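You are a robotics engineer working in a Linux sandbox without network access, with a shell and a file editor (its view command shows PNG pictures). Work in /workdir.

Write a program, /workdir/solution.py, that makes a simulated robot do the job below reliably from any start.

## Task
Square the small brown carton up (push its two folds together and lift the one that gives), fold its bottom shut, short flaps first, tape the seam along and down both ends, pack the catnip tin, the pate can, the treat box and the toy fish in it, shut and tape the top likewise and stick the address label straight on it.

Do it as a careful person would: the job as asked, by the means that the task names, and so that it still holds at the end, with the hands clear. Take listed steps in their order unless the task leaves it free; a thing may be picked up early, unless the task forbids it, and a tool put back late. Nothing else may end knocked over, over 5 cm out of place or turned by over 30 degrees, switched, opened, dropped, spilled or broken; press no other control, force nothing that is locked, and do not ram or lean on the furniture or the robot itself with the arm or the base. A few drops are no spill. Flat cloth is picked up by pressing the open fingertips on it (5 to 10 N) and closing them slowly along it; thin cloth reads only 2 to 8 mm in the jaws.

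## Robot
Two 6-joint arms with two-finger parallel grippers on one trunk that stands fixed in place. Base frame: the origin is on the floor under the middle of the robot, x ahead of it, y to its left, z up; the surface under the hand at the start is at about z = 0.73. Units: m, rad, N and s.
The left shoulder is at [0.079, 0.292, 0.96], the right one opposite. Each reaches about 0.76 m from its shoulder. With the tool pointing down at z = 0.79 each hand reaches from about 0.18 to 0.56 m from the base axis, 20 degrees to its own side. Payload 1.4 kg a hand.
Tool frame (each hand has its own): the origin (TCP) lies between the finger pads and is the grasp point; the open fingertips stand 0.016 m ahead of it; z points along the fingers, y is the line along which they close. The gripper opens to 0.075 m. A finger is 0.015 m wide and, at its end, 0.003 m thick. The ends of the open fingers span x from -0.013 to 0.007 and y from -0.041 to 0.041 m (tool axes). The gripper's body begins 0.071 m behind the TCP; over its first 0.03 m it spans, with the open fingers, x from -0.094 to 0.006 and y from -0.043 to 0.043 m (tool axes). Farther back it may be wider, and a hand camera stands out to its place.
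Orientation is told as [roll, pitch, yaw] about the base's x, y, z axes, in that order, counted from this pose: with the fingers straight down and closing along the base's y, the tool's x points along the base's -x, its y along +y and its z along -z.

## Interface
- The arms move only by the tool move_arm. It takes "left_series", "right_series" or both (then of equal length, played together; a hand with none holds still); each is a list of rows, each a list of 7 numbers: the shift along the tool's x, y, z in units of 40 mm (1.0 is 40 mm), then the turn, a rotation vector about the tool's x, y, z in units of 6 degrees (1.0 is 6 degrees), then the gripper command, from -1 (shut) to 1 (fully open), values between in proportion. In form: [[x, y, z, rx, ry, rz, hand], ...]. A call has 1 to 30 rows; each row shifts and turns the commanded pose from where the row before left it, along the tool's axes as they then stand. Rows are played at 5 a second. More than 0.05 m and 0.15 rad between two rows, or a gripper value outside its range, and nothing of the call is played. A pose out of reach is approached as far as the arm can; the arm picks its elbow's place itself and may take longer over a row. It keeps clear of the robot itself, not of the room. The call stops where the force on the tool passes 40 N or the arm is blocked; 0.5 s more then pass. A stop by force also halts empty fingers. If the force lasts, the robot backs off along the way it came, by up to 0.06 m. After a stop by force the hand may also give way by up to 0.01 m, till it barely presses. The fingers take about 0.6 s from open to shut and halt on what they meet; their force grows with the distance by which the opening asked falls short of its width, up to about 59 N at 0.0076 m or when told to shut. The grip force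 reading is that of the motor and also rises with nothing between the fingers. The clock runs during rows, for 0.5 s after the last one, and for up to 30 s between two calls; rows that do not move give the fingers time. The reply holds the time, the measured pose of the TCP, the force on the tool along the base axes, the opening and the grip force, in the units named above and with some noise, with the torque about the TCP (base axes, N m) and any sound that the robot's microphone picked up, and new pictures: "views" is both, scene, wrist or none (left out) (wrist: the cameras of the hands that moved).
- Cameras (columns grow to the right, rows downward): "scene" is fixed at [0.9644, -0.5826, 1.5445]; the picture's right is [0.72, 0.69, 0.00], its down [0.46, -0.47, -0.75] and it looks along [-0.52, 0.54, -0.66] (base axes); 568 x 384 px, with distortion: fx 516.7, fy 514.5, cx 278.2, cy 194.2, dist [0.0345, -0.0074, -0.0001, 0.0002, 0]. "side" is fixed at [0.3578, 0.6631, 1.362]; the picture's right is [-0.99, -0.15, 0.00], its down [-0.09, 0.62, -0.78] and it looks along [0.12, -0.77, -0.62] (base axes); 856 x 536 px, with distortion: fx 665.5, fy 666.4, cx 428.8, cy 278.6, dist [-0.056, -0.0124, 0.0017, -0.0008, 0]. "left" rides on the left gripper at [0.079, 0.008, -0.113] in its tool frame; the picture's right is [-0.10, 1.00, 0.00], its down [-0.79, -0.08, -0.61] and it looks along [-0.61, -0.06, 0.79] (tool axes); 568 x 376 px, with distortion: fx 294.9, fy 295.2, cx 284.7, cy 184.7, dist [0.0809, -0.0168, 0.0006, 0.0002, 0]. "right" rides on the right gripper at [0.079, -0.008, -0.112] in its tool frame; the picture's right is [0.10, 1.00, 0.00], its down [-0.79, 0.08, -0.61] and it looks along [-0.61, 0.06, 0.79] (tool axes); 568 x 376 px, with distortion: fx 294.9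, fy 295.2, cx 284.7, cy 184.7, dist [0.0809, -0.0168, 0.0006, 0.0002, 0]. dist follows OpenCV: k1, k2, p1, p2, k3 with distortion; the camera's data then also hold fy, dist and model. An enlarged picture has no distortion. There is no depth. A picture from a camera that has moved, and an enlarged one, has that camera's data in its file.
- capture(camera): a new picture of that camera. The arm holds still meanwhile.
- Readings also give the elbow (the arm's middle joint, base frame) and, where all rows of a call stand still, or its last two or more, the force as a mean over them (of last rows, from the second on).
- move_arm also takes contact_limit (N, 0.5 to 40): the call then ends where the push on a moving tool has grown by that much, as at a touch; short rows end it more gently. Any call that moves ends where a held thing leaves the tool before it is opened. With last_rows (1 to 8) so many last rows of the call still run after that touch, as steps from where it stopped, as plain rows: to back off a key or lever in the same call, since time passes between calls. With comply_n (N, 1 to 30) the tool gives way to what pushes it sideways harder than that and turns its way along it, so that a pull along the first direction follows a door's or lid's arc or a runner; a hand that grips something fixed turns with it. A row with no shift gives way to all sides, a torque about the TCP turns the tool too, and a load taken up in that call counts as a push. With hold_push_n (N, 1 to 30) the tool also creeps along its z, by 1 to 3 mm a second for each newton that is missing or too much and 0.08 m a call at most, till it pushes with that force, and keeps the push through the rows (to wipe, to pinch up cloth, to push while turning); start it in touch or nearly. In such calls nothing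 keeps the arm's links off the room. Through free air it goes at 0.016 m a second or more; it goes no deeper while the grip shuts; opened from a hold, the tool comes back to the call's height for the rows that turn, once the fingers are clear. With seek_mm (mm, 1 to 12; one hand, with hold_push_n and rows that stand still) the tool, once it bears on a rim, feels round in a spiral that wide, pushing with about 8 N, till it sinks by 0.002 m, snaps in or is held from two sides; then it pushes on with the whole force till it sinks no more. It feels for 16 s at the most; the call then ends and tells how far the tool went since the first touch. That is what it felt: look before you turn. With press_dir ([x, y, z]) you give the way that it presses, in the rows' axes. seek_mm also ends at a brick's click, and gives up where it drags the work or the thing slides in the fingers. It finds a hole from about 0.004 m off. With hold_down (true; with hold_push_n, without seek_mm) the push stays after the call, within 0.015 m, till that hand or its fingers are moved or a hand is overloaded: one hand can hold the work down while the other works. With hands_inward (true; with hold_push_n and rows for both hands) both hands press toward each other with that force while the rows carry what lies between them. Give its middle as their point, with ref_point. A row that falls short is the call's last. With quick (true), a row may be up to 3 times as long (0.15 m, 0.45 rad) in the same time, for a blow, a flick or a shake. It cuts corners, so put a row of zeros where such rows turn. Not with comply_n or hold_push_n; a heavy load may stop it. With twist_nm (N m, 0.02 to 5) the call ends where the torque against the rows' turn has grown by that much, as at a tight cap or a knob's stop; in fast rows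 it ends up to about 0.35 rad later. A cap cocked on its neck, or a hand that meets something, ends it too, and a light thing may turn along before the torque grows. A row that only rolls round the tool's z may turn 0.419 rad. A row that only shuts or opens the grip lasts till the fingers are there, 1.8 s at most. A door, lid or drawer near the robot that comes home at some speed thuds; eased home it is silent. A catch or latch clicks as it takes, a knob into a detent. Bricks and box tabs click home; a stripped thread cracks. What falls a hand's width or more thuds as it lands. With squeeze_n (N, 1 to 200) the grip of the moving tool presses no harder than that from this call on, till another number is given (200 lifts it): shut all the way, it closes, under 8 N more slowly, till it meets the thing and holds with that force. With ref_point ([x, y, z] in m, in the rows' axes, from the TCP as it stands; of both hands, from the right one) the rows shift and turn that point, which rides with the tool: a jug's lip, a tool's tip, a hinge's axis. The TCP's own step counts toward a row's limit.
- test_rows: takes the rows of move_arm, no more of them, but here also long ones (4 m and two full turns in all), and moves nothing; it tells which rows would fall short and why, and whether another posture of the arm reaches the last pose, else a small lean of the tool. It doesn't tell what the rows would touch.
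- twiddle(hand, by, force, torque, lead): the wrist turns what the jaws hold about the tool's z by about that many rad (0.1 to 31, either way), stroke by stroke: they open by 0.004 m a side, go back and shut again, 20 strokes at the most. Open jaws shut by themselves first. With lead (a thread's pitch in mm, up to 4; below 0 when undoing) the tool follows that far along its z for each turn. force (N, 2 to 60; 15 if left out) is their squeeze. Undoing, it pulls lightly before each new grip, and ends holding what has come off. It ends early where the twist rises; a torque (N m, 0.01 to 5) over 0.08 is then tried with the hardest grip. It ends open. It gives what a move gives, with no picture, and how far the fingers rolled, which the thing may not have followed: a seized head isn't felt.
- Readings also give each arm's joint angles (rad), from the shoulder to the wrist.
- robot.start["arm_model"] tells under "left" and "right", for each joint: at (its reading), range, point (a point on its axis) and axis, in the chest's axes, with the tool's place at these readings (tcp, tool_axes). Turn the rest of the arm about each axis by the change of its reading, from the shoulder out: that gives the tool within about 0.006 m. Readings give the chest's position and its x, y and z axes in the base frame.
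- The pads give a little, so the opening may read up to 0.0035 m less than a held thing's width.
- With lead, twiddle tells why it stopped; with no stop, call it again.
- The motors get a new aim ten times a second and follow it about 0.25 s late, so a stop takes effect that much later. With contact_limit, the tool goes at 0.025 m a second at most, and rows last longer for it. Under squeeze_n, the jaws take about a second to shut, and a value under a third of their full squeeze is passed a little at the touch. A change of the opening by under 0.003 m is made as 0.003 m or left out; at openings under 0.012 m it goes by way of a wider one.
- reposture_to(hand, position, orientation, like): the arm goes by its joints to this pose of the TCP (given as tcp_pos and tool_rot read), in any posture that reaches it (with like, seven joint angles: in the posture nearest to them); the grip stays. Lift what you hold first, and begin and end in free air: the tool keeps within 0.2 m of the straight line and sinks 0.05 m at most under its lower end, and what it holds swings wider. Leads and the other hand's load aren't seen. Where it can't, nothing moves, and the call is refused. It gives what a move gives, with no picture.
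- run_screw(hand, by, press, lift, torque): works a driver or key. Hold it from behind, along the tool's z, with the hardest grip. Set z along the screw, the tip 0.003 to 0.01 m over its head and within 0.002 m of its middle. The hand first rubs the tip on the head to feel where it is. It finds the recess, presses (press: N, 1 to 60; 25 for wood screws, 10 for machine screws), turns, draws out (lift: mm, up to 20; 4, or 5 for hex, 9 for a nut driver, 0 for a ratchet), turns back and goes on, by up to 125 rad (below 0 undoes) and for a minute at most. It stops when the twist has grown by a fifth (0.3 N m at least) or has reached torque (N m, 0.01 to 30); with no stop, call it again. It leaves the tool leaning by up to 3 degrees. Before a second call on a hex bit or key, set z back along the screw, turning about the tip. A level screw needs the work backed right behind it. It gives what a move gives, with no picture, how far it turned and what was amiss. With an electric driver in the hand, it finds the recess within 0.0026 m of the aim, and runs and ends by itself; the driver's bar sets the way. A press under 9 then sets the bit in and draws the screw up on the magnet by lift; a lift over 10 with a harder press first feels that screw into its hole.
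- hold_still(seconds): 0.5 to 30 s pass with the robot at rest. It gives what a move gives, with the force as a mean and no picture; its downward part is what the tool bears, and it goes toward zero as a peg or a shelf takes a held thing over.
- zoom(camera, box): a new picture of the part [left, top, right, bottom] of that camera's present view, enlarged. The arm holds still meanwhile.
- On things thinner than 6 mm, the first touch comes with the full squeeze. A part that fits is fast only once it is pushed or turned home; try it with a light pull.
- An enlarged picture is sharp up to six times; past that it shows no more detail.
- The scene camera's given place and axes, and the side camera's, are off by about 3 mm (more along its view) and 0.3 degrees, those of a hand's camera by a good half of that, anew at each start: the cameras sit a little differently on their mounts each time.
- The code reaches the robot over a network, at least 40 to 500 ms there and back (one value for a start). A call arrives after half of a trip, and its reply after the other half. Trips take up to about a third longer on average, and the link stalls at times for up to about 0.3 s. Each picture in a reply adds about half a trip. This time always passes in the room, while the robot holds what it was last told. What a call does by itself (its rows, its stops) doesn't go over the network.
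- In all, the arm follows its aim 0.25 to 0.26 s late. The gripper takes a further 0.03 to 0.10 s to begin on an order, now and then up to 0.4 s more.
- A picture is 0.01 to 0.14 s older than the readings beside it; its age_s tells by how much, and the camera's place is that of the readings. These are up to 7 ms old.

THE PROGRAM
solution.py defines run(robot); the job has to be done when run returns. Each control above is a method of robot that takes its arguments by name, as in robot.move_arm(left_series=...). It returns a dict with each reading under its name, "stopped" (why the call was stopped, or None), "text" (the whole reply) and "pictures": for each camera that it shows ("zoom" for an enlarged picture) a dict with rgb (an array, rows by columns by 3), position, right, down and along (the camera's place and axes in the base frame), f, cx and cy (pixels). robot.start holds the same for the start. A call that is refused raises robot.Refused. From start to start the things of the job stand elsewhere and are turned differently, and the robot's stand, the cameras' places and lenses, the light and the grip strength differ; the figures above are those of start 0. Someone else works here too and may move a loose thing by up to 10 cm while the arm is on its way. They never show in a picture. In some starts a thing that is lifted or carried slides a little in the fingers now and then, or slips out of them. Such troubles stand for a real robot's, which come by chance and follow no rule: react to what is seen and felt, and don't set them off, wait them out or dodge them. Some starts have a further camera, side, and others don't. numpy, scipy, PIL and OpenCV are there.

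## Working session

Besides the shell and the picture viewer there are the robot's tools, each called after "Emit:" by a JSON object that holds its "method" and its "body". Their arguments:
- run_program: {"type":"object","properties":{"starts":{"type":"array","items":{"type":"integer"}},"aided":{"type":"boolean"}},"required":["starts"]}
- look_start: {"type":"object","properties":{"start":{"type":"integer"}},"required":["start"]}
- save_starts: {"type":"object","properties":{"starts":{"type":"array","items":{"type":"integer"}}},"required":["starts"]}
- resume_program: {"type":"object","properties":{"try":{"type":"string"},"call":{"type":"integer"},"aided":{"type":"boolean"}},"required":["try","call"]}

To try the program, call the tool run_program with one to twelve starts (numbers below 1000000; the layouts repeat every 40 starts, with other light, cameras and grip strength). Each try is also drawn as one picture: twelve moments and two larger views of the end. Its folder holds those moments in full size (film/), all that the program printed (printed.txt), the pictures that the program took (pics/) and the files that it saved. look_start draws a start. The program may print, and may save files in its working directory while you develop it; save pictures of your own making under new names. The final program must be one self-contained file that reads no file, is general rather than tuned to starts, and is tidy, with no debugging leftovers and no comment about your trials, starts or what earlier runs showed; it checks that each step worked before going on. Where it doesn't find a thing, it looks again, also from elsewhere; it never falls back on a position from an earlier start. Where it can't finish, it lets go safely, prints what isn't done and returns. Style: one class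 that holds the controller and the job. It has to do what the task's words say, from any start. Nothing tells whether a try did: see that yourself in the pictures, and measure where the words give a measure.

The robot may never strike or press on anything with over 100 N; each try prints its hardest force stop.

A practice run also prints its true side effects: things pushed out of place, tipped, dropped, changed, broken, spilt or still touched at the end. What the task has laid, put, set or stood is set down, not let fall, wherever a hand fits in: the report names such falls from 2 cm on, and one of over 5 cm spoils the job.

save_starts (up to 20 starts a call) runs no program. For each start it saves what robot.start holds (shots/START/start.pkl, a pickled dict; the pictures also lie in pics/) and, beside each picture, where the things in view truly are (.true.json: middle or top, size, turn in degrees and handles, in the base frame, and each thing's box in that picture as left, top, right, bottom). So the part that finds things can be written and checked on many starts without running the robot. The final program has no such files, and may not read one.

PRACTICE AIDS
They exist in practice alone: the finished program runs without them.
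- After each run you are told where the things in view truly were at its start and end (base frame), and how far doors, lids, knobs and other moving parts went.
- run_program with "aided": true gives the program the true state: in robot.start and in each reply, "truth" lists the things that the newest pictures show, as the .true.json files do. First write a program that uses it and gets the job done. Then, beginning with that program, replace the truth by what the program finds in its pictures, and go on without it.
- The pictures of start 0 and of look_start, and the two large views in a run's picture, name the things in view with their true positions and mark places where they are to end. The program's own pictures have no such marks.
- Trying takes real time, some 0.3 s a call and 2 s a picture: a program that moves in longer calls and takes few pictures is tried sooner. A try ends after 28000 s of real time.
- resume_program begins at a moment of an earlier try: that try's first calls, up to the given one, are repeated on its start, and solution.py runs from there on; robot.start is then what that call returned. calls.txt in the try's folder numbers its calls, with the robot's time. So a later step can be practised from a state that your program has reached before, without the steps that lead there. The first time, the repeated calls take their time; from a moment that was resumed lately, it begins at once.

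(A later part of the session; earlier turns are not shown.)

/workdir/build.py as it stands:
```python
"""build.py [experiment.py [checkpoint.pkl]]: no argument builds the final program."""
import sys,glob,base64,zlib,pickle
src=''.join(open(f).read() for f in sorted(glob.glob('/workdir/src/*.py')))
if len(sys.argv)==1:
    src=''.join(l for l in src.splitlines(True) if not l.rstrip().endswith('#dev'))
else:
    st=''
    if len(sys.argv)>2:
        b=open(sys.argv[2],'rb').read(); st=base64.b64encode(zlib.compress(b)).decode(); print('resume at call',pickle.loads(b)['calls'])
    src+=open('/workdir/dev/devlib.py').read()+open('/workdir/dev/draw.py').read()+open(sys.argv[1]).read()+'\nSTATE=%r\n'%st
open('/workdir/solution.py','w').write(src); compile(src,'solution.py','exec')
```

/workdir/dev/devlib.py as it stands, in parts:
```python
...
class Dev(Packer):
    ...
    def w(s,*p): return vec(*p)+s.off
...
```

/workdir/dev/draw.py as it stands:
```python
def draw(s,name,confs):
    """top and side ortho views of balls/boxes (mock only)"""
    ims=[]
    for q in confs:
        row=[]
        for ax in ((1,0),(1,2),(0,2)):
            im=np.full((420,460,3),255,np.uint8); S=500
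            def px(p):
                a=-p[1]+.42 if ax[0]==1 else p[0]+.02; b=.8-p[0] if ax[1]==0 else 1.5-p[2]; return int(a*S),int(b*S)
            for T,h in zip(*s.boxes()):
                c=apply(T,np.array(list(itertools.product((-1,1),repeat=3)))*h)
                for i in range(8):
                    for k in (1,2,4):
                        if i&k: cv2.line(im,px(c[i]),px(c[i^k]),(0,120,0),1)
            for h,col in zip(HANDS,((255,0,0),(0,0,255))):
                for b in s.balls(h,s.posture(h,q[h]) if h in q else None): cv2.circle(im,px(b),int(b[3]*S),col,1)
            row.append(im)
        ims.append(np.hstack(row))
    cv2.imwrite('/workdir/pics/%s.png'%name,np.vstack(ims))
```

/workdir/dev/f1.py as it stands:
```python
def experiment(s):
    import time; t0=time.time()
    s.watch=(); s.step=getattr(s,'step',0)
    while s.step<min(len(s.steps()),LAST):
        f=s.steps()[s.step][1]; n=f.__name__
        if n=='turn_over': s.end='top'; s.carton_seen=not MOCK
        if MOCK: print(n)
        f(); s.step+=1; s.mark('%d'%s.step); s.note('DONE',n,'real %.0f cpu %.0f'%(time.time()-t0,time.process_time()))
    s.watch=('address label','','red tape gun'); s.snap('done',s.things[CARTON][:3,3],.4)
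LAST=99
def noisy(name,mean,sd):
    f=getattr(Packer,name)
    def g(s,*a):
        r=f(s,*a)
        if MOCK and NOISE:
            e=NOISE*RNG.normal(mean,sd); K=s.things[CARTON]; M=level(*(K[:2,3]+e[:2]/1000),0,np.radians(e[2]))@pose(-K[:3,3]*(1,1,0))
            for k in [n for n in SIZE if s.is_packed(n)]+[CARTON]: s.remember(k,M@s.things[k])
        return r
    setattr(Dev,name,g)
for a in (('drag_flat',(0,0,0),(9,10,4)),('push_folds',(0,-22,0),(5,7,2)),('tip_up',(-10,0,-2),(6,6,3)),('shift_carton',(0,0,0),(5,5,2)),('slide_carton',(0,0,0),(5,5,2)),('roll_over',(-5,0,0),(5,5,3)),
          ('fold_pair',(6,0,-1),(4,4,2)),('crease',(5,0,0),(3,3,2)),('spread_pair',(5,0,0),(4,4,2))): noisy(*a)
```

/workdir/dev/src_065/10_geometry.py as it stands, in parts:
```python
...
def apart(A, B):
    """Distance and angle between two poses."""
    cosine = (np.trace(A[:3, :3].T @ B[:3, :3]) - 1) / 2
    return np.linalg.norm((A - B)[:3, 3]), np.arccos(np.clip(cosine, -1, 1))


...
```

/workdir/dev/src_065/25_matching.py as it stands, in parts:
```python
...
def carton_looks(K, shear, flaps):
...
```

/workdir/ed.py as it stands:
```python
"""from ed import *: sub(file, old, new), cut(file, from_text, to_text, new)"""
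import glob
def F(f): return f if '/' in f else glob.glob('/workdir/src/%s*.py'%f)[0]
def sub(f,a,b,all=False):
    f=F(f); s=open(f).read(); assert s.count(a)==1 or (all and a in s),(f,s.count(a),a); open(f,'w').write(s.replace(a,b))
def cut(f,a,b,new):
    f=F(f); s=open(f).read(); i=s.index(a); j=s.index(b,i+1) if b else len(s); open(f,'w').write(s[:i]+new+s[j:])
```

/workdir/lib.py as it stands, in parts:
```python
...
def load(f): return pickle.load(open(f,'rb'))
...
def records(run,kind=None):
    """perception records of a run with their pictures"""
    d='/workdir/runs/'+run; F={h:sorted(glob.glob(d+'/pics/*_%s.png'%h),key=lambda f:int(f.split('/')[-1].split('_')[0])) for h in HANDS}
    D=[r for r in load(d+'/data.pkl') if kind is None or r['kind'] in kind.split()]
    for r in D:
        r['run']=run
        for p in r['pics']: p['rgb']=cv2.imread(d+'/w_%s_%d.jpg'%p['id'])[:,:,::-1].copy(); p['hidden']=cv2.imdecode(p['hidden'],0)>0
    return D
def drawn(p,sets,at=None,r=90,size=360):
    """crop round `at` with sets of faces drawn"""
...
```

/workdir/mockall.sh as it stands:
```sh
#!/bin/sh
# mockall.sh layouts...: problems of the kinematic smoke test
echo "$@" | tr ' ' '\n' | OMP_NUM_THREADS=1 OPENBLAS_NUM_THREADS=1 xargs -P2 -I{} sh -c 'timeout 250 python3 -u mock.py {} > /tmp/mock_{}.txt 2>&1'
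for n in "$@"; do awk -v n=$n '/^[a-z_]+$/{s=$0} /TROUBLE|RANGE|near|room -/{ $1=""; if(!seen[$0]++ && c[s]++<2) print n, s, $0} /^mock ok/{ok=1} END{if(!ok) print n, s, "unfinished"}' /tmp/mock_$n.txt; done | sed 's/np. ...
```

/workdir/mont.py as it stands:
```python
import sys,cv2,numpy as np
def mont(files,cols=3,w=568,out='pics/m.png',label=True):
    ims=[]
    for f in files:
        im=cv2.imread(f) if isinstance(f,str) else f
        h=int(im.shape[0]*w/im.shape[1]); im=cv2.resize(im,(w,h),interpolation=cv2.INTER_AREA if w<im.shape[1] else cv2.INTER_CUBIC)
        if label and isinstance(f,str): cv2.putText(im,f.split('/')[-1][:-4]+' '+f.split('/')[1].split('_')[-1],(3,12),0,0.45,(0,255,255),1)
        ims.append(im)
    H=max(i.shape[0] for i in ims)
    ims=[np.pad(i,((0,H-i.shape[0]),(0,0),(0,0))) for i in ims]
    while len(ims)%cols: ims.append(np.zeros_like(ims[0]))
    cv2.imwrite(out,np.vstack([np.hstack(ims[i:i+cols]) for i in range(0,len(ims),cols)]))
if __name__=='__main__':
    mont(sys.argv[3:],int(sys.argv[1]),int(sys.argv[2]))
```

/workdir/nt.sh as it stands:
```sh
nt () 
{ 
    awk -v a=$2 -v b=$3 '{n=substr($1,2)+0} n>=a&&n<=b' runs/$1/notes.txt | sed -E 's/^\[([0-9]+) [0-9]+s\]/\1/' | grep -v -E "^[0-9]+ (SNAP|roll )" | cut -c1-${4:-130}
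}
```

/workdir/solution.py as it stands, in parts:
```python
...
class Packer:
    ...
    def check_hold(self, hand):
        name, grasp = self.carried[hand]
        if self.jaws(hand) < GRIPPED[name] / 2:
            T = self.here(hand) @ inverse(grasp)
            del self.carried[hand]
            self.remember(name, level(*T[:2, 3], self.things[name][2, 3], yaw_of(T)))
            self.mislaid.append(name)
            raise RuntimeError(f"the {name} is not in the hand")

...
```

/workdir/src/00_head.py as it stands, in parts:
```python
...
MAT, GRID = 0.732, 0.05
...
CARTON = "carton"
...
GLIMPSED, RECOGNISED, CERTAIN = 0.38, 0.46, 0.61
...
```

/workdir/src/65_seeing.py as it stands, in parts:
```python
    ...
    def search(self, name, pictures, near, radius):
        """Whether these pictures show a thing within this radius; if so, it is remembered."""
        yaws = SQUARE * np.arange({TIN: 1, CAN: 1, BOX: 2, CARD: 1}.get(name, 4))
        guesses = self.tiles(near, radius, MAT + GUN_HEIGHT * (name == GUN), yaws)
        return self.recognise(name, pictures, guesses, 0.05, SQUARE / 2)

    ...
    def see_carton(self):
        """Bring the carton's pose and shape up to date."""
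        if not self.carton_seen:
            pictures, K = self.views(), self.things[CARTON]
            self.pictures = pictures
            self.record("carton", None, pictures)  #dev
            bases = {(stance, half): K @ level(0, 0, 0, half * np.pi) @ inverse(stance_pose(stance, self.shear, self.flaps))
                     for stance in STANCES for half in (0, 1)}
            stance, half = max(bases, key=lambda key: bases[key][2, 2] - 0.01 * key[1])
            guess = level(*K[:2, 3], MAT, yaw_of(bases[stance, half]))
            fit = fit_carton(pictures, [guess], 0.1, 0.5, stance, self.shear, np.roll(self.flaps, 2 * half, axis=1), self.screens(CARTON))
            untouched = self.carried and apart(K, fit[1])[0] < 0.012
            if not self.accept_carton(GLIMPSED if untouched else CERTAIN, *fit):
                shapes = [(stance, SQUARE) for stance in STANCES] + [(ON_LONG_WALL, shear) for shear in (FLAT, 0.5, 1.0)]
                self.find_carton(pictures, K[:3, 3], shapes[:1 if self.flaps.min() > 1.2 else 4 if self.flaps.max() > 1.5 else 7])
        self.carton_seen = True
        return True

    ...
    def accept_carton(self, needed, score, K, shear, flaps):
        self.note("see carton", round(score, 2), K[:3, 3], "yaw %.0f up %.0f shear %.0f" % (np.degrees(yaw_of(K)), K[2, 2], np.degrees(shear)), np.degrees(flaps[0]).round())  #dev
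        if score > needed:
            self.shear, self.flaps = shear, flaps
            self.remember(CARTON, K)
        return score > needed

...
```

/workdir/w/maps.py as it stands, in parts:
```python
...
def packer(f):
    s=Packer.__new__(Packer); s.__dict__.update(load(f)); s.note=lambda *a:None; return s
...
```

```bash
cd /workdir; cat src/25_matching.py; cat w/g8.py
```

```text
# ---------------------------------------------------------------- finding things in pictures
# A thing's looks are flat convex faces: corners, colour, and how much each side counts as an edge.

def oval(x, y, z, half_length, half_width, count=12):
    return np.array([vec(x, y, z) + (half_length, half_width, 0) * heading(a) for a in np.arange(count) * 2 * np.pi / count])


def oblong(x, y, z, half_length, half_width):
    return vec(x, y, z) + np.array([(1, 1, 0), (-1, 1, 0), (-1, -1, 0), (1, -1, 0)]) * (half_length, half_width, 0)


def prism(top, height, colour, top_colour):
    foot = top - height * Z
    sides = [(np.array([top[i], foot[i], foot[i - 1], top[i - 1]]), colour, (0.5 * (len(top) == 4), 0.7, 0, 0))
             for i in range(len(top))]
    return [(top, top_colour, 1)] + sides


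def looks_of(name):
    if name == FISH:
        tail = np.array([(-0.016, 0, 0.014), (-0.036, 0.014, 0.014), (-0.036, -0.014, 0.014)])
        return [(oval(0.0095, 0, 0.011, 0.028, 0.018), "cyan", 1), (tail, "cyan", 1)]
    if name in SIZE:
        length, width, height = SIZE[name]
        top = (oblong if name == BOX else oval)(0, 0, height, length / 2, width / 2)
        return prism(top, height, *{TIN: ("green", "steel"), CAN: ("purple", "steel"), BOX: ("orange", "orange")}[name])
    if name == GUN:
        return [*prism(oblong(0.007, 0, 0.015, 0.063, 0.01), 0.03, "red", "red"),
                *prism(oval(0.128, 0.027, 0.025, 0.054, 0.054, 20), 0.046, "tape", "tape"),
                (oval(0.128, 0.027, 0.0265, 0.038, 0.038, 20), "red", 1)]
    if name == LABEL:
        return [(oblong(0, 0, 0, 0.057, 0.038), "white", 1)]
    if name == FEEDER:
        return prism(oblong(0, 0, 0.073, 0.057, 0.059), 0.073, "slate", "slate") + posed(ON_FEEDER, looks_of(LABEL))
    return [(np.array([(0, 0.21, 0), (0, -0.21, 0), (0.135, -0.21, 0.27), (0.135, 0.21, 0.27)]), "white", (1, 0.5, 0, 0.5))]


def carton_looks(K, shear, flaps):
    faces = []
    for (T, half), angle in zip(carton_panels(K, shear, flaps), [None] * 4 + list(flaps.flat)):
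        corners = apply(T, oblong(0, 0, 0, half[0] + 0.001, half[2])[:, (0, 2, 1)])
        corners = np.roll(corners, 2 * (len(faces) >= 8), axis=0)
        weights = (0, 0.5, 0, 0.5) if angle is None else (angle != SQUARE, 0.6, min(abs(angle), 1), 0.6)
        faces.append((corners, "board", weights))
    return faces


def posed(T, faces):
    return [(apply(T, corners), *rest) for corners, *rest in faces]


def radius_of(faces):
    corners = np.vstack([face[0] for face in faces])
    return np.sqrt(2 * np.mean(corners[:, :2] ** 2))


def in_view(picture, points):
    height, width = picture["hidden"].shape
    u, v = project(picture, points).astype(int).T
    return ~picture["hidden"][np.clip(v, 0, height - 1), np.clip(u, 0, width - 1)]


def hidden_by(picture, bodies):
    """Mask of the picture's rim and of the pixels behind these convex groups of balls."""
    mask, camera = np.ones(picture["rgb"].shape[:2], np.uint8), picture["pose"]
    mask[2:-2, 2:-2] = 0
    ring = oval(0, 0, 0, 1, 1, 8) @ camera[:3, :3].T
    for balls in bodies:
        points = (balls[:, None, :3] + (balls[:, None, 3:] + 0.003) * ring).reshape(-1, 3)
        points = points[(points - camera[:3, 3]) @ camera[:3, 2] > 0.01]
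        if len(points):
            cv2.fillConvexPoly(mask, cv2.convexHull(project(picture, points).astype(np.int32)), 1)
    return mask > 0


def edge_distances(rgb):
    """For each direction, the distance from every pixel to the nearest edge that runs that way."""
    tone = cv2.GaussianBlur(np.log(rgb.astype(np.float32) + 25), (0, 0), 1.0)
    gx, gy = (cv2.Sobel(tone, cv2.CV_32F, *order) * 125 for order in ((1, 0), (0, 1)))
    edges = cv2.Canny(gx.astype(np.int16), gy.astype(np.int16), 22, 40, L2gradient=True) > 0
    sine, cosine = (cv2.GaussianBlur(term.sum(2), (0, 0), 1.0) for term in (2 * gx * gy, gx * gx - gy * gy))
    runs = np.arctan2(sine, cosine) / 2 + SQUARE
    return [cv2.distanceTransform(np.uint8(~edges | (abs(wrap(runs - way, np.pi)) > 0.25)), cv2.DIST_L2, 3)
            for way in np.arange(DIRECTIONS) * np.pi / DIRECTIONS]


def evidence(picture):
    """Layers of a picture: edge distances in quarter pixels, then how well each colour fits. Unseen pixels hold 255."""
    if "layers" not in picture:
        hue, sat, val = cv2.split(cv2.cvtColor(cv2.GaussianBlur(picture["rgb"] * picture["tint"], (0, 0), 0.8), cv2.COLOR_RGB2HSV))
        colours = [(abs(wrap(hue - sum(hues) / 2, 360)) <= np.ptp(hues) / 2) & (sats[0] <= sat) & (sat <= sats[1]) & (val >= least)
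                   for hues, sats, least in COLOURS.values()]
        glare = picture["rgb"].max(2) > 248
        layers = np.uint8([np.minimum(4 * d, 250) for d in edge_distances(picture["rgb"])]
                          + [cv2.GaussianBlur(np.float32(np.maximum(250 * c, 110 * glare)), (0, 0), 1) for c in colours])
        layers[:, picture["hidden"]] = 255
        picture["layers"] = layers
    return picture["layers"]


def brownness(picture, points):
    """How much less blue than red the picture is at these points; not a number where they are not seen."""
    pixels = np.float32(project(picture, points))[None]
    red, _, blue = cv2.remap(cv2.blur(picture["rgb"], (3, 3)), pixels, None, cv2.INTER_LINEAR)[0].T + 5.0
    return np.where(in_view(picture, points), np.log(red / blue), np.nan)


def covered(eye, points, faces):
    """Which points have one of the faces between them and the eye."""
    hidden, sights = np.zeros(len(points), bool), points - eye
    for corners, *_ in faces:
        sides = np.cross(corners - eye, np.roll(corners, -1, 0) - eye)
        normal = unit(sides.sum(0))
        depth = normal @ (corners[0] - eye)
        hidden |= (sights @ sides.T * depth > 0).all(1) & (sights @ normal * np.sign(depth) > abs(depth) + 0.001)
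    return hidden


def probes(faces, spacing):
    """Pieces of the faces' sides: middle, run, weight as an edge, the middle of the face and its colour's layer."""
    sides = np.array([np.r_[a, b - a, weight, corners.mean(0), DIRECTIONS + list(COLOURS).index(colour)]
                      for corners, colour, weights in faces
                      for a, b, weight in zip(corners, np.roll(corners, -1, 0), np.resize(weights, len(corners)))])
    counts = np.ceil(np.linalg.norm(sides[:, 3:6], axis=1) / spacing).astype(int)
    sides[:, 3:6] /= counts[:, None]
    pieces = np.repeat(sides, counts, axis=0)
    steps = np.concatenate([np.arange(count) + 0.5 for count in counts])
    return pieces[:, :3] + steps[:, None] * pieces[:, 3:6], pieces[:, 3:6], pieces[:, 6], pieces[:, 7:10], pieces[:, 10].astype(int)


def tally(pictures, faces, motions, blur, screens=()):
    """For each motion of the faces: the length of their edges that the pictures bear out, and that is in view;
    then likewise the area that has the right colour. Edges may be off by about `blur`.

    A small part always counts as seen and wrong, so that a mere glimpse is not trusted.
    """
    points, runs, weights, middles, colours = probes(faces, max(0.008, 4 * blur))
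    inner = middles + (points - middles) * np.resize((0.85, 0.4, 0.68), len(points))[:, None]
    doubt = 0, weights @ np.linalg.norm(runs, axis=1), 0, np.linalg.norm(np.cross(points - middles, runs), axis=1).sum() / 3
    counts, each = np.outer(doubt, [0.06] * len(motions)), motions[:, :3].transpose(0, 2, 1)

    def read(picture, layer, pixels):
        layers = evidence(picture)
        u, v = (np.clip(pixels[..., i] + 0.5, 0, layers.shape[2 - i] - 1).astype(int) for i in (0, 1))
        return layers[layer, v, u]

    def pixels_of(picture, points):
        return project(picture, points @ each[:, :3] + each[:, 3:])

    for picture in pictures:
        eye = picture["pose"][:3, 3]
        on_edge, on_face = ~covered(eye, np.vstack([points, inner]), [*faces, *screens]).reshape(2, -1)
        on_edge &= weights > 0
        sights = (points - eye) / np.linalg.norm(points - eye, axis=1)[:, None]
        lengths = (weights * np.linalg.norm(np.cross(sights, runs), axis=1))[on_edge]
        areas = abs(np.cross(points - middles, runs) * sights).sum(1)[on_face] / 2
        pixels = pixels_of(picture, points[on_edge])
        ways = pixels_of(picture, (points + runs / 10)[on_edge]) - pixels
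        gaps = read(picture, np.round(np.arctan2(ways[..., 1], ways[..., 0]) * DIRECTIONS / np.pi).astype(int) % DIRECTIONS, pixels)
        fits = read(picture, colours[on_face], pixels_of(picture, inner[on_face]))
        slack = 4 * np.hypot(1.2, blur * picture["f"] / np.linalg.norm(points.mean(0) - eye))
        counts += [(gaps < 255) / (1 + (gaps / slack) ** 2) @ lengths, (gaps < 255) @ lengths,
                   (fits < 255) * fits / 250 @ areas, (fits < 255) @ areas]
    return counts


def align(pictures, faces, T, reach, turn, step, screens, taken=()):
    """The best score, from 0 to 1, and pose of faces that may be slid and turned in the x-y plane of their frame T."""
    radius = radius_of(faces)
    shifts, turns = (np.linspace(-span, span, 1 + 2 * int(np.ceil(span / size))) for span, size in ((reach, step), (turn, step / radius)))
    offsets = np.array(list(itertools.product(shifts, shifts, turns)))
    poses = np.tile(np.eye(4), (len(offsets), 1, 1))
    poses[:, :2, 3], poses[:, :3, :3] = offsets[:, :2], Rotation.from_rotvec(offsets[:, 2:] * Z).as_matrix()
    found, length, fitting, area = tally(pictures, posed(T, faces), T @ poses @ inverse(T), 0.6 * step + 0.0003, screens)
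    scores = (found / length) ** 0.6 * (fitting / area) ** 0.4
    for spot in taken:
        scores *= np.linalg.norm(apply(T, poses[:, :3, 3]) - spot, axis=1) > 0.03
    return scores.max(), T @ poses[np.argmax(scores)]


def best_views(pictures, faces, count):
    """The pictures that show most of the faces, from nearest by."""
    points = probes(faces, 0.05)[0]

    def worth(picture):
        sight = points.mean(0) - picture["pose"][:3, 3]
        return in_view(picture, points).mean() ** 3 * (0.3 - unit(sight)[2]) / (0.3 + np.linalg.norm(sight))

    return sorted(pictures, key=worth)[-count:] if len(pictures) > count else pictures


def locate(pictures, faces, guesses, reach, turn, screens=(), taken=()):
    """The best score and pose of a thing within this reach and turn of one of the guesses, off the spots that are taken."""
    fits, radius = [(0, T) for T in guesses], radius_of(faces)
    for step, kept in zip(np.geomspace(min(reach / 3, max(0.01, radius / 6)), 0.0006, 4), (len(fits), 8, 3, 1)):
        fits = [align(best_views(pictures, posed(T, faces), 4), faces, T, reach, turn, step, screens, taken)
                for _, T in sorted(fits, key=lambda fit: -fit[0])[:kept]]
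        reach, turn = step, min(turn, step / radius)
    return fits[0]


def stance_pose(stance, shear, flaps):
    """The carton's pose over a point of the mat as it rests on either end, on a long wall or on a short one."""
    R = (np.eye(3), rot(np.pi * X), rot(SQUARE * X), rot(SQUARE * X) @ rot(-shear * Z))[stance]
    return pose(-box_corners(carton_panels(pose(R=R), shear, flaps))[..., 2].min() * Z, R)


def fit_carton(pictures, guesses, reach, turn, stance, shear, expected, screens):
    """The score, pose, shear and flap angles of the carton, which should have about this shear and these angles."""
    def looks(shear, flaps):
        return carton_looks(stance_pose(stance, shear, expected), shear, flaps)

    def merit(index, angle):
        faces = looks(shear, np.where(np.arange(8).reshape(2, 4) == index, angle, flaps))
        found, length, fitting, area = tally(pictures, posed(T, faces), np.eye(4)[None], 0.002, screens)[:, 0]
        return found - 0.45 * length + 15 * (fitting - area) - 0.15 * min(abs(angle - expected[0, index]), 0.4)

    flaps = expected.copy()
    _, T = locate(pictures, looks(shear, flaps), guesses, reach, turn, screens)
    pictures = best_views(pictures, posed(T, looks(shear, flaps)), 4)
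    for step in (0.15, 0.05, 0.02):
        shears = shear + step * np.arange(-2, 3) if shear > 0.2 and expected.max() < 1.5 else [shear]
        _, T, shear = max(((*align(pictures, looks(angle, flaps), T, 0.16 * step, step / 2, 0.04 * step, screens), angle)
                           for angle in np.maximum(shears, FLAT)), key=lambda fit: fit[0])
        for index in (3, 1, 2, 0) if stance == UPRIGHT and expected[0].min() < 1.5 else ():
            angles = np.arange(-0.8, 1.9, 0.06) if step > 0.02 else flaps[0, index] + step * np.arange(-5, 6)
            flaps[0, index] = max(angles, key=lambda angle: merit(index, angle))
    score, T = align(pictures, looks(shear, flaps), T, 0.002, 0.01, 0.0006, screens)
    return score, T @ stance_pose(stance, shear, expected), shear, flaps
"""carton fits against the truth"""
from w.pd import *
import sys,time,multiprocessing as mp
def one(run):
    out=[]; E=[]
    for r in records(run,'carton'):
        if CARTON not in r.get('truth',{}) or run[9:]+'@%d'%r['n'] in '1@435 1@451 22@387 22@401 2@349 2@432'.split() or ONLY and run[9:]+'@%d'%r['n'] not in ONLY: continue
        s=packer(r); s.carton_seen=False; s.views=lambda:r['pics']; log=[]; s.note=lambda *a:log.append(a[1]); s.record=lambda *a:None
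        def no(*a,**k): raise Trouble('look')
        s.look_at=no; t=time.time(); K,th,F=r['truth'][CARTON]; P0=s.things[CARTON]; s0=s.shear
        try: s.see_carton()
        except Trouble: pass
        P=s.things[CARTON]
        if np.trace(K[:3,:2].T@P[:3,:2])<0: K,F=K@level(0,0,0,np.pi),np.roll(F,2,axis=1)
        d,a=apart(K,P); E.append((P-K)[:2,3]*1000); out.append((run[9:]+'@%d'%r['n'],log,d*1000,*np.degrees([a,s.shear-th,abs(F-s.flaps)[0].max()*(K[2,2]>.5)]),time.time()-t,'up %.0f shear %.0f (prior %.0f, %.0f mm %.0f deg) true %s seen %s'%(K[2,2],np.degrees(th),np.degrees(s0),*np.multiply(apart(K,P0),(1000,57.3)),np.degrees(F[0]).round(),np.degrees(s.flaps[0]).round())))
    if E: print(run,'bias',np.median(E,0).round(1),flush=True)
    return out
ONLY=sys.argv[2:]
with mp.Pool(2) as P: O=sum(P.map(one,runs(*sys.argv[1].split()),1),[])
A=np.array([(o[1][-1],*o[2:7]) for o in O]); print(len(O),'score,mm,deg,shear,flap,s: med',np.median(abs(A),0).round(2),'p90',np.percentile(abs(A),90,axis=0).round(1))
for o in O:
    if ONLY or o[1][-1]<.6 or len(o[1])>1 or o[2]>6 or o[3]>3 or abs(o[4])>5 or o[5]>8: print(o[0],*o[1],'%.0fmm %.0fdeg shear %.0f flap %.0f %.0fs'%o[2:7],re.sub(r' +',' ',o[7].replace('.','')))
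```

```bash
cd /workdir; cat w/pd.py; (OMP_NUM_THREADS=1 OPENBLAS_NUM_THREADS=1 timeout 570 ./r w/g8.py 065 2>&1 | cut -c1-190)
```

```text
from lib import *
import os
def packer(r):
    s=Packer.__new__(Packer); s.__dict__.update(pickle.loads(pickle.dumps(r['state']))); s.solids={}; s.note=lambda *a:None
    if r['kind']=='survey': s.things=dict(load('runs/%s/ck_1.pkl'%r['run'])['things'])
    for n,T in list(s.things.items()): s.remember(n,T)
    return s
def runs(*n): return [d.split('/')[-1] for k in n for d in sorted(glob.glob('runs/%s_start*'%k))]
def cases(run,kinds='survey see find carton'):
    for r in records(run,kinds):
        for n,T in r.get('truth',{}).items():
            if r['kind'] in('see','find') and n!=r['arg']: continue
            f=carton_looks(*T) if n==CARTON else posed(T,looks_of(n))
            if n==CARTON and T[0][2,3]>.87: continue
            P=best_views(r['pics'],f,4) if r['kind']!='find' else r['pics'][-1:]
            if r['kind']=='find' and len(r['pics'])>1: continue
            yield r,n,T,f,P
065_start11 bias [-2.1  0.6]
065_start25 bias [-1.6 -0.1]
065_start29 bias [-2.   0.7]
065_start33 bias [-1.7  2. ]
065_start35 bias [-1.3 -0.2]
065_start41 bias [0.8 1. ]
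065_start42 bias [-1.1  1.3]
065_start43 bias [-0.5 -0.4]
065_start47 bias [-2.5 -0.6]
065_start55 bias [-0.2  1.4]
065_start71 bias [1.5 0.3]
065_start50 bias [-2.6  0.1]
393 score,mm,deg,shear,flap,s: med [0.74 2.2  0.54 2.3  2.02 3.37] p90 [0.8 3.4 1.2 2.6 4.2 4.3]
33@239 0.81 4mm 5deg shear -12 flap 3 5s up 1 shear 90 (prior 84, 2 mm 6 deg) true [ 0 -0 1 0] seen [1 3 0 2]
35@462 0.75 1mm 0deg shear 0 flap 68 3s up 1 shear 92 (prior 92, 1 mm 0 deg) true [-31 -32 -31 -31] seen [-33 37 -31 -32]
35@506 0.74 1mm 0deg shear 0 flap 68 3s up 1 shear 92 (prior 92, 1 mm 0 deg) true [-31 -32 -31 -31] seen [-32 37 -32 -32]
50@179 0.76 6mm 1deg shear 1 flap 0 1s up 0 shear 84 (prior 80, 26 mm 1 deg) true [ 0 -0 0 -0] seen [0 0 0 0]
```

```bash
cd /workdir; cat w/show.py; cat > w/n1.py <<'EOF'
from w.pd import *
ims=[]
for run,n in (('065_start33',239),('065_start35',462)):
    r=[r for r in records(run,'carton') if r['n']==n][0]
    s=packer(r); s.carton_seen=False; s.views=lambda:r['pics']; s.record=lambda *a:None; s.see_carton()
    for p in r['pics']: ims.append(drawn(p,[carton_looks(s.things[CARTON],s.shear,s.flaps),carton_looks(*r['truth'][CARTON])],r=130,size=520))
cv2.imwrite('pics/m.png',np.hstack(ims))
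EOF
./r w/n1.py; . ./nt.sh; nt 065_start33 225 275 170
```

```text
"""show.py RUN start@call ...: pictures of a record with truth (green) and prior (magenta)"""
from w.pd import *
import sys
ims=[]
for a in sys.argv[2:]:
    st,n=a.split('@'); r=[r for r in records('%s_start%s'%(sys.argv[1],st)) if r['n']==int(n)][0]; s=packer(r); name=r['arg'] if isinstance(r['arg'],str) else CARTON
    T=r.get('truth',{}).get(name) if r['kind']!='grip' else None
    f=[] if T is None else carton_looks(*T) if name==CARTON else posed(T,looks_of(name))
    for p in r['pics'][-2 if name==CARTON else -1:]:
        im=np.uint8(np.clip(p['rgb']*p['tint'],0,255))[:,:,::-1].copy()
        if f:
            P=probes(f,.008)[0]
            for uv in project(p,P[~covered(p['pose'][:3,3],P,f)]): cv2.circle(im,tuple(np.clip(uv,-9,999).round().astype(int)),0,(255,0,255),-1)
        cv2.putText(im,a,(5,20),0,.7,(255,255,0),2); ims.append(cv2.resize(im,(454,300),interpolation=cv2.INTER_AREA))
C=4 if len(ims)>6 or len(ims)==4 else min(3,len(ims)); ims+=[0*ims[0]]*(-len(ims)%C)
cv2.imwrite('pics/m.png',np.vstack([np.hstack(ims[i:i+C]) for i in range(0,len(ims),C)]))
232 up left tip [0.465 0.001 0.953] err mm [-1.9 -3.5  6.6] deg [-1.3  0.5 -0.2] F [-3.7, 1.6, -0.4] open 0.0031
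239 see carton 0.81 [0.397 0.021 0.859] yaw -113 up 1 shear 78 [1. 2. 0. 2.]
239 BAD carton [0.4   0.022 0.858] yaw -118 up 1.00 shear 90 [0 0 1 0 0 0 0 1]
240 DONE stand_up real 799 cpu 77
240 pick place 1.0 False [0.4 0. ] 1.57 now 1
240 pick shift 0.51 [1, 0.3, 'right', 6, 1]
251 see carton 0.82 [ 0.396 -0.009  0.859] yaw 90 up 1 shear 80 [-1.  2.  2.  2.]
251 pick left 0.86 [0.35, 0.25]
251 pick right 0.64 [0.35, 0.25]
261 fold 16/14 25/24 37/34 51/51 69/69 96/96 108/108
271 see carton 0.8 [ 0.401 -0.005  0.859] yaw 89 up 1 shear 87 [-3. 69. -2. 71.]
271 off carton [ 0.403 -0.006  0.858] yaw 88 up 1.00 shear 90 [-2 67 -2 69  0  1  1  0]
271 pick place 1.0 False [0.4 0. ] 1.57 now 1
271 pick left 1 [0.3, 0.1]
271 pick right 1 [0.3, 0.1]
```

View /workdir/pics/m.png

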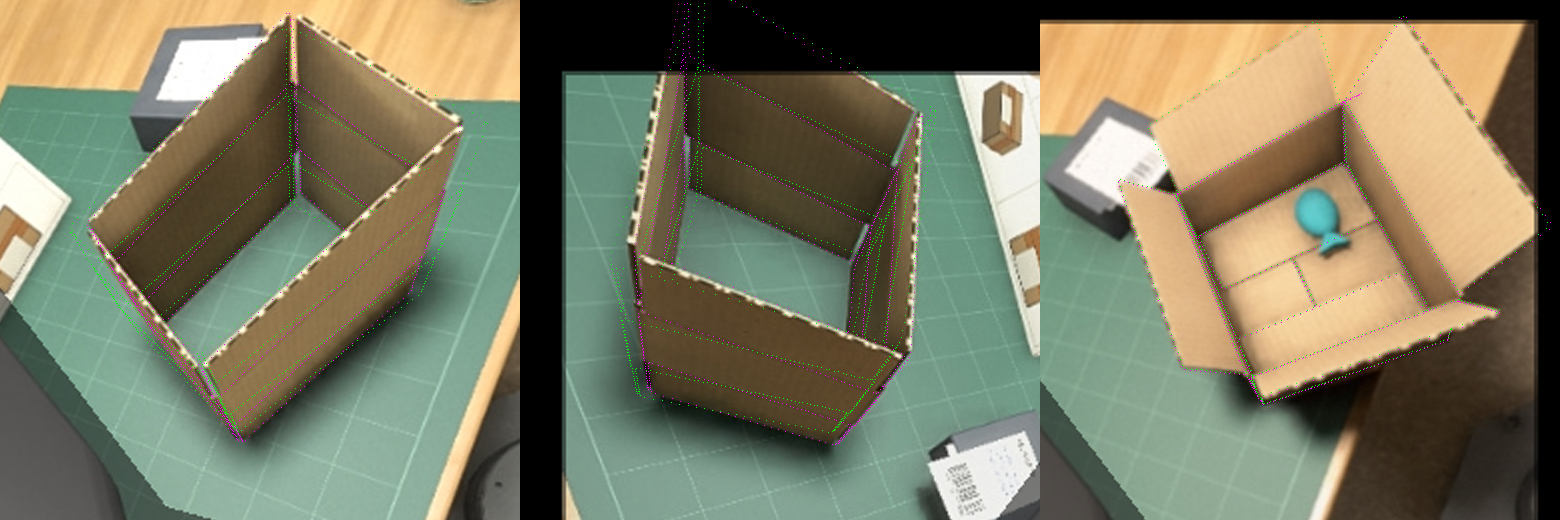

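```bash
cd /workdir; cat > /tmp/e.py <<'EOF'
from ed import *
sub('65','''            untouched = self.carried and apart(K, fit[1])[0] < 0.012
            if not self.accept_carton(GLIMPSED if untouched else CERTAIN, *fit):
''','''            confirmed = self.carried and fit[0] > GLIMPSED and np.less(apart(K, fit[1]), (0.008, 0.07)).all()
            if not confirmed and not self.accept_carton(CERTAIN, *fit):
''')
EOF
./r /tmp/e.py; for r in 062 063 064 065; do for d in runs/${r}_start*; do echo "$d: $(grep -E 'not in the hand|not where it was|left the tool|thud' $d/notes.txt | sed -E 's/ (check_hold|require) <.* < (pick_up|put_down|stow|set_aside|tape_seam|carry).*/ \2/; s/TROUBLE the //; s/TEXT.*left the tool.*/LT/; s/ [0-9]+s\]/]/; s/is not in the hand/LOST/; s/is not where it was.*/MOVED/; s/TEXT heard: //' | cut -c1-50 | tr '\n' ';')"; done; done | grep -v ': $' | cut -c6-330
```

```text
062_start26: [96] toy fish LOST set_aside;[113] toy fish LOST set_aside;[129] toy fish LOST set_aside;[144] toy fish LOST set_aside;[158] toy fish LOST set_aside;[172] toy fish LOST set_aside;[175] FAIL line 128, in require < line 2202, in ac;
062_start6: [95] LT;[96] treat box LOST set_aside;[106] treat box MOVED;
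063_start1: [217] LT;[219] LT;[221] LT;[398] LT;
063_start15: [222] LT;[267] LT;[269] LT;[374] LT;[398] LT;[399] LT;[400] LT;[404] LT;
063_start2: [151] LT;[194] LT;[196] LT;[310] LT;[341] LT;
063_start22: [52] LT;[53] catnip tin LOST set_aside;[81] LT;[82] pate can LOST set_aside;[191] LT;[247] LT;[249] LT;[251] LT;[340] LT;
063_start26: [52] LT;[53] catnip tin LOST set_aside;
063_start6: [195] LT;
063_start8: [217] LT;[218] LT;[261] LT;[263] LT;
064_start10: [70] LT;[71] pate can LOST set_aside;
064_start13: [89] toy fish MOVED;[190] LT;[192] LT;[353] LT;[429] toy fish LOST stow;[619] LT;[621] LT;
064_start15: [190] LT;[191] LT;[248] LT;[250] LT;[252] LT;[411] LT;[556] treat box MOVED;
064_start2: [146] LT;[191] LT;[193] LT;[352] LT;
064_start22: [158] LT;[218] LT;[220] LT;[383] LT;[558] LT;[559] pate can LOST stow;[648] LT;[650] LT;
064_start26: [240] LT;[242] LT;[676] LT;[678] LT;
064_start3: [173] LT;[174] LT;[222] LT;[224] LT;[700] LT;[702] LT;
064_start6: [172] LT;[219] LT;[615] LT;
064_start7: [162] thud;
064_start8: [238] LT;[240] LT;[406] LT;[676] LT;
065_start11: [165] LT;[231] LT;[233] LT;[395] LT;[502] catnip tin MOVED;[604] LT;[606] LT;
065_start25: [160] LT;[222] LT;[224] LT;[226] LT;[478] LT;[479] treat box LOST stow;[535] catnip tin MOVED;[635] LT;[637] LT;
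065_start29: [50] pate can MOVED;[172] LT;[215] LT;[217] LT;[376] LT;[580] LT;[582] LT;
065_start33: [278] LT;[280] LT;[435] LT;[660] LT;[662] LT;[664] LT;
065_start35: [169] LT;[214] LT;[216] LT;[374] LT;
065_start41: [241] LT;[243] LT;[479] LT;[480] toy fish LOST stow;[663] LT;[730] thud;[746] tape gun MOVED;
065_start42: [48] pate can MOVED;[156] LT;[200] LT;[202] LT;[448] LT;[679] LT;[681] LT;
065_start43: [185] LT;[228] LT;[230] LT;[393] LT;[607] LT;[609] LT;
065_start47: [207] LT;[209] LT;[211] LT;[372] LT;[584] LT;[586] LT;
065_start50: [107] treat box MOVED;[185] LT;[186] LT;[230] LT;[232] LT;[609] LT;[611] LT;
065_start55: [48] catnip tin MOVED;
```

```bash
cd /workdir; cat > w/n2.py <<'EOF'
from lib import *
for run,n in (('062_start6',95),('063_start22',52),('063_start22',81),('063_start26',52),('064_start10',70),('064_start13',429),('064_start22',558),('065_start25',478),('065_start41',479)):
    try: L={e['n']:e for e in load('runs/%s/log.pkl'%run)}
    except Exception as e: print(run,e); continue
    h=L[n]['moved'][0]; o=[]
    for k in range(n-4,n+1):
        if k in L: r=L[k]['r']; o.append('%.0fs z%.0f o%.0f'%(r['time'],1000*(r[h+'_tcp_pos'][2]-MAT),1000*r[h+'_opening']))
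    print(run,n,h,np.round(L[n]['r'][h+'_tcp_pos'][:2],2),' | '.join(o),L[n]['r'].get('heard'),L[n+1]['r'].get('heard') if n+1 in L else '')
    for l in open('runs/%s/notes.txt'%run):
        m=re.match(r'\[(\d+)',l)
        if m and n<int(m[1])<n+12 and re.search('see [ctp][aro][tey]|BAD|off ',l): print('     ',l.strip()[:110])
print(L[479]['r']['stopped'])
EOF
./r w/n2.py
```

```text
062_start6 95 right [ 0.57 -0.1 ] 215s z32 o68 | 216s z31 o68 | 217s z31 o68 | 220s z29 o52 | 222s z62 o35 None None
      [100 230s] see treat box 0.48 [ 0.575 -0.112] 90
      [102 234s] see treat box 0.55 [ 0.575 -0.112] 90
      [104 240s] see treat box 0.15 [ 0.562 -0.116] 83
      [106 249s] see treat box 0.55 [ 0.479 -0.104] 89
063_start22 52 right [ 0.35 -0.45] 123s z27 o70 | 124s z27 o70 | 127s z28 o46 | 128s z56 o46 | 135s z61 o27 None None
      [57 141s] see catnip tin 0.25 [ 0.211 -0.529] 0
      [60 151s] see catnip tin 0.62 [ 0.328 -0.26 ] 0
      [60 151s] BAD catnip tin [-191.  327.    2.] 0.0 tilt 0
      [62 159s] see catnip tin 0.62 [ 0.52  -0.589] 0
063_start22 81 right [ 0.34 -0.25] 184s z22 o75 | 185s z21 o75 | 187s z19 o52 | 189s z53 o51 | 190s z58 o38 None None
      [86 201s] see pate can 0.54 [ 0.349 -0.259] 0
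      [86 201s] off pate can [-2.  2.  0.] 0.0 tilt 0
      [89 211s] see pate can 0.67 [ 0.352 -0.261] 0
063_start26 52 right [ 0.26 -0.11] 126s z29 o70 | 127s z29 o70 | 128s z29 o70 | 131s z30 o47 | 132s z61 o37 None None
      [57 139s] see catnip tin 0.67 [ 0.252 -0.119] 0
      [59 144s] see catnip tin 0.71 [ 0.252 -0.117] 0
064_start10 70 right [ 0.43 -0.44] 159s z24 o75 | 160s z23 o75 | 164s z22 o52 | 165s z55 o52 | 168s z57 o30 None None
      [75 178s] see pate can 0.69 [ 0.445 -0.301] 0
      [77 186s] see catnip tin 0.75 [ 0.398 -0.116] 0
064_start13 429 right [ 0.58 -0.42] 1057s z46 o56 | 1058s z46 o56 | 1059s z43 o56 | 1064s z41 o0 | 1065s z66 o0 None 
      [433 1075s] see toy fish 0.77 [ 0.561 -0.415] 64
      [436 1082s] off carton [ 0.408 -0.026  0.784] yaw -51 up 1.00 shear 93 [-31 -32 -31 -32  90  90  90  90]
064_start22 558 right [ 0.44 -0.49] 1241s z20 o75 | 1245s z19 o52 | 1246s z56 o52 | 1247s z56 o52 | 1255s z189 o32 thud None
      [564 1272s] see pate can 0.68 [ 0.478 -0.606] 0
065_start25 478 right [ 0.51 -0.24] 1079s z28 o67 | 1082s z26 o44 | 1083s z62 o44 | 1084s z61 o44 | 1092s z302 o24 thud None
      [485 1111s] see treat box 0.56 [ 0.536 -0.284] 40
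065_start41 479 right [ 0.52 -0.3 ] 1137s z23 o56 | 1139s z24 o33 | 1141s z54 o33 | 1142s z55 o33 | 1150s z238 o20 None None
      [485 1168s] see toy fish 0.79 [ 0.568 -0.392] -56
      [485 1168s] BAD toy fish [ 1. -1.  8.] 5.8 tilt 171
      [488 1178s] off carton [ 0.408 -0.016  0.784] yaw -52 up 1.00 shear 92 [-32 -31 -31 -32  90  90  90  90]
stopped in row 20 (right hand): the held thing left the tool; the commanded pose is now the measured one
```

```bash
cd /workdir; python3 build.py dev/f1.py && NOISE=1 sh mockall.sh 4 5; rm -rf dev/src_067; cp -r src dev/src_067
```

```text
4 tape_end  travel left room -0.00017553181368293314
4 tape_end  travel left room -0.0013433157613658847
4 stick_label  near {'arms': 0}
5 tape_end  travel left room -0.0036546400257684297
5 tape_end  travel left room -0.007458957942138241
5 stick_label  near {'arms': -1}
```

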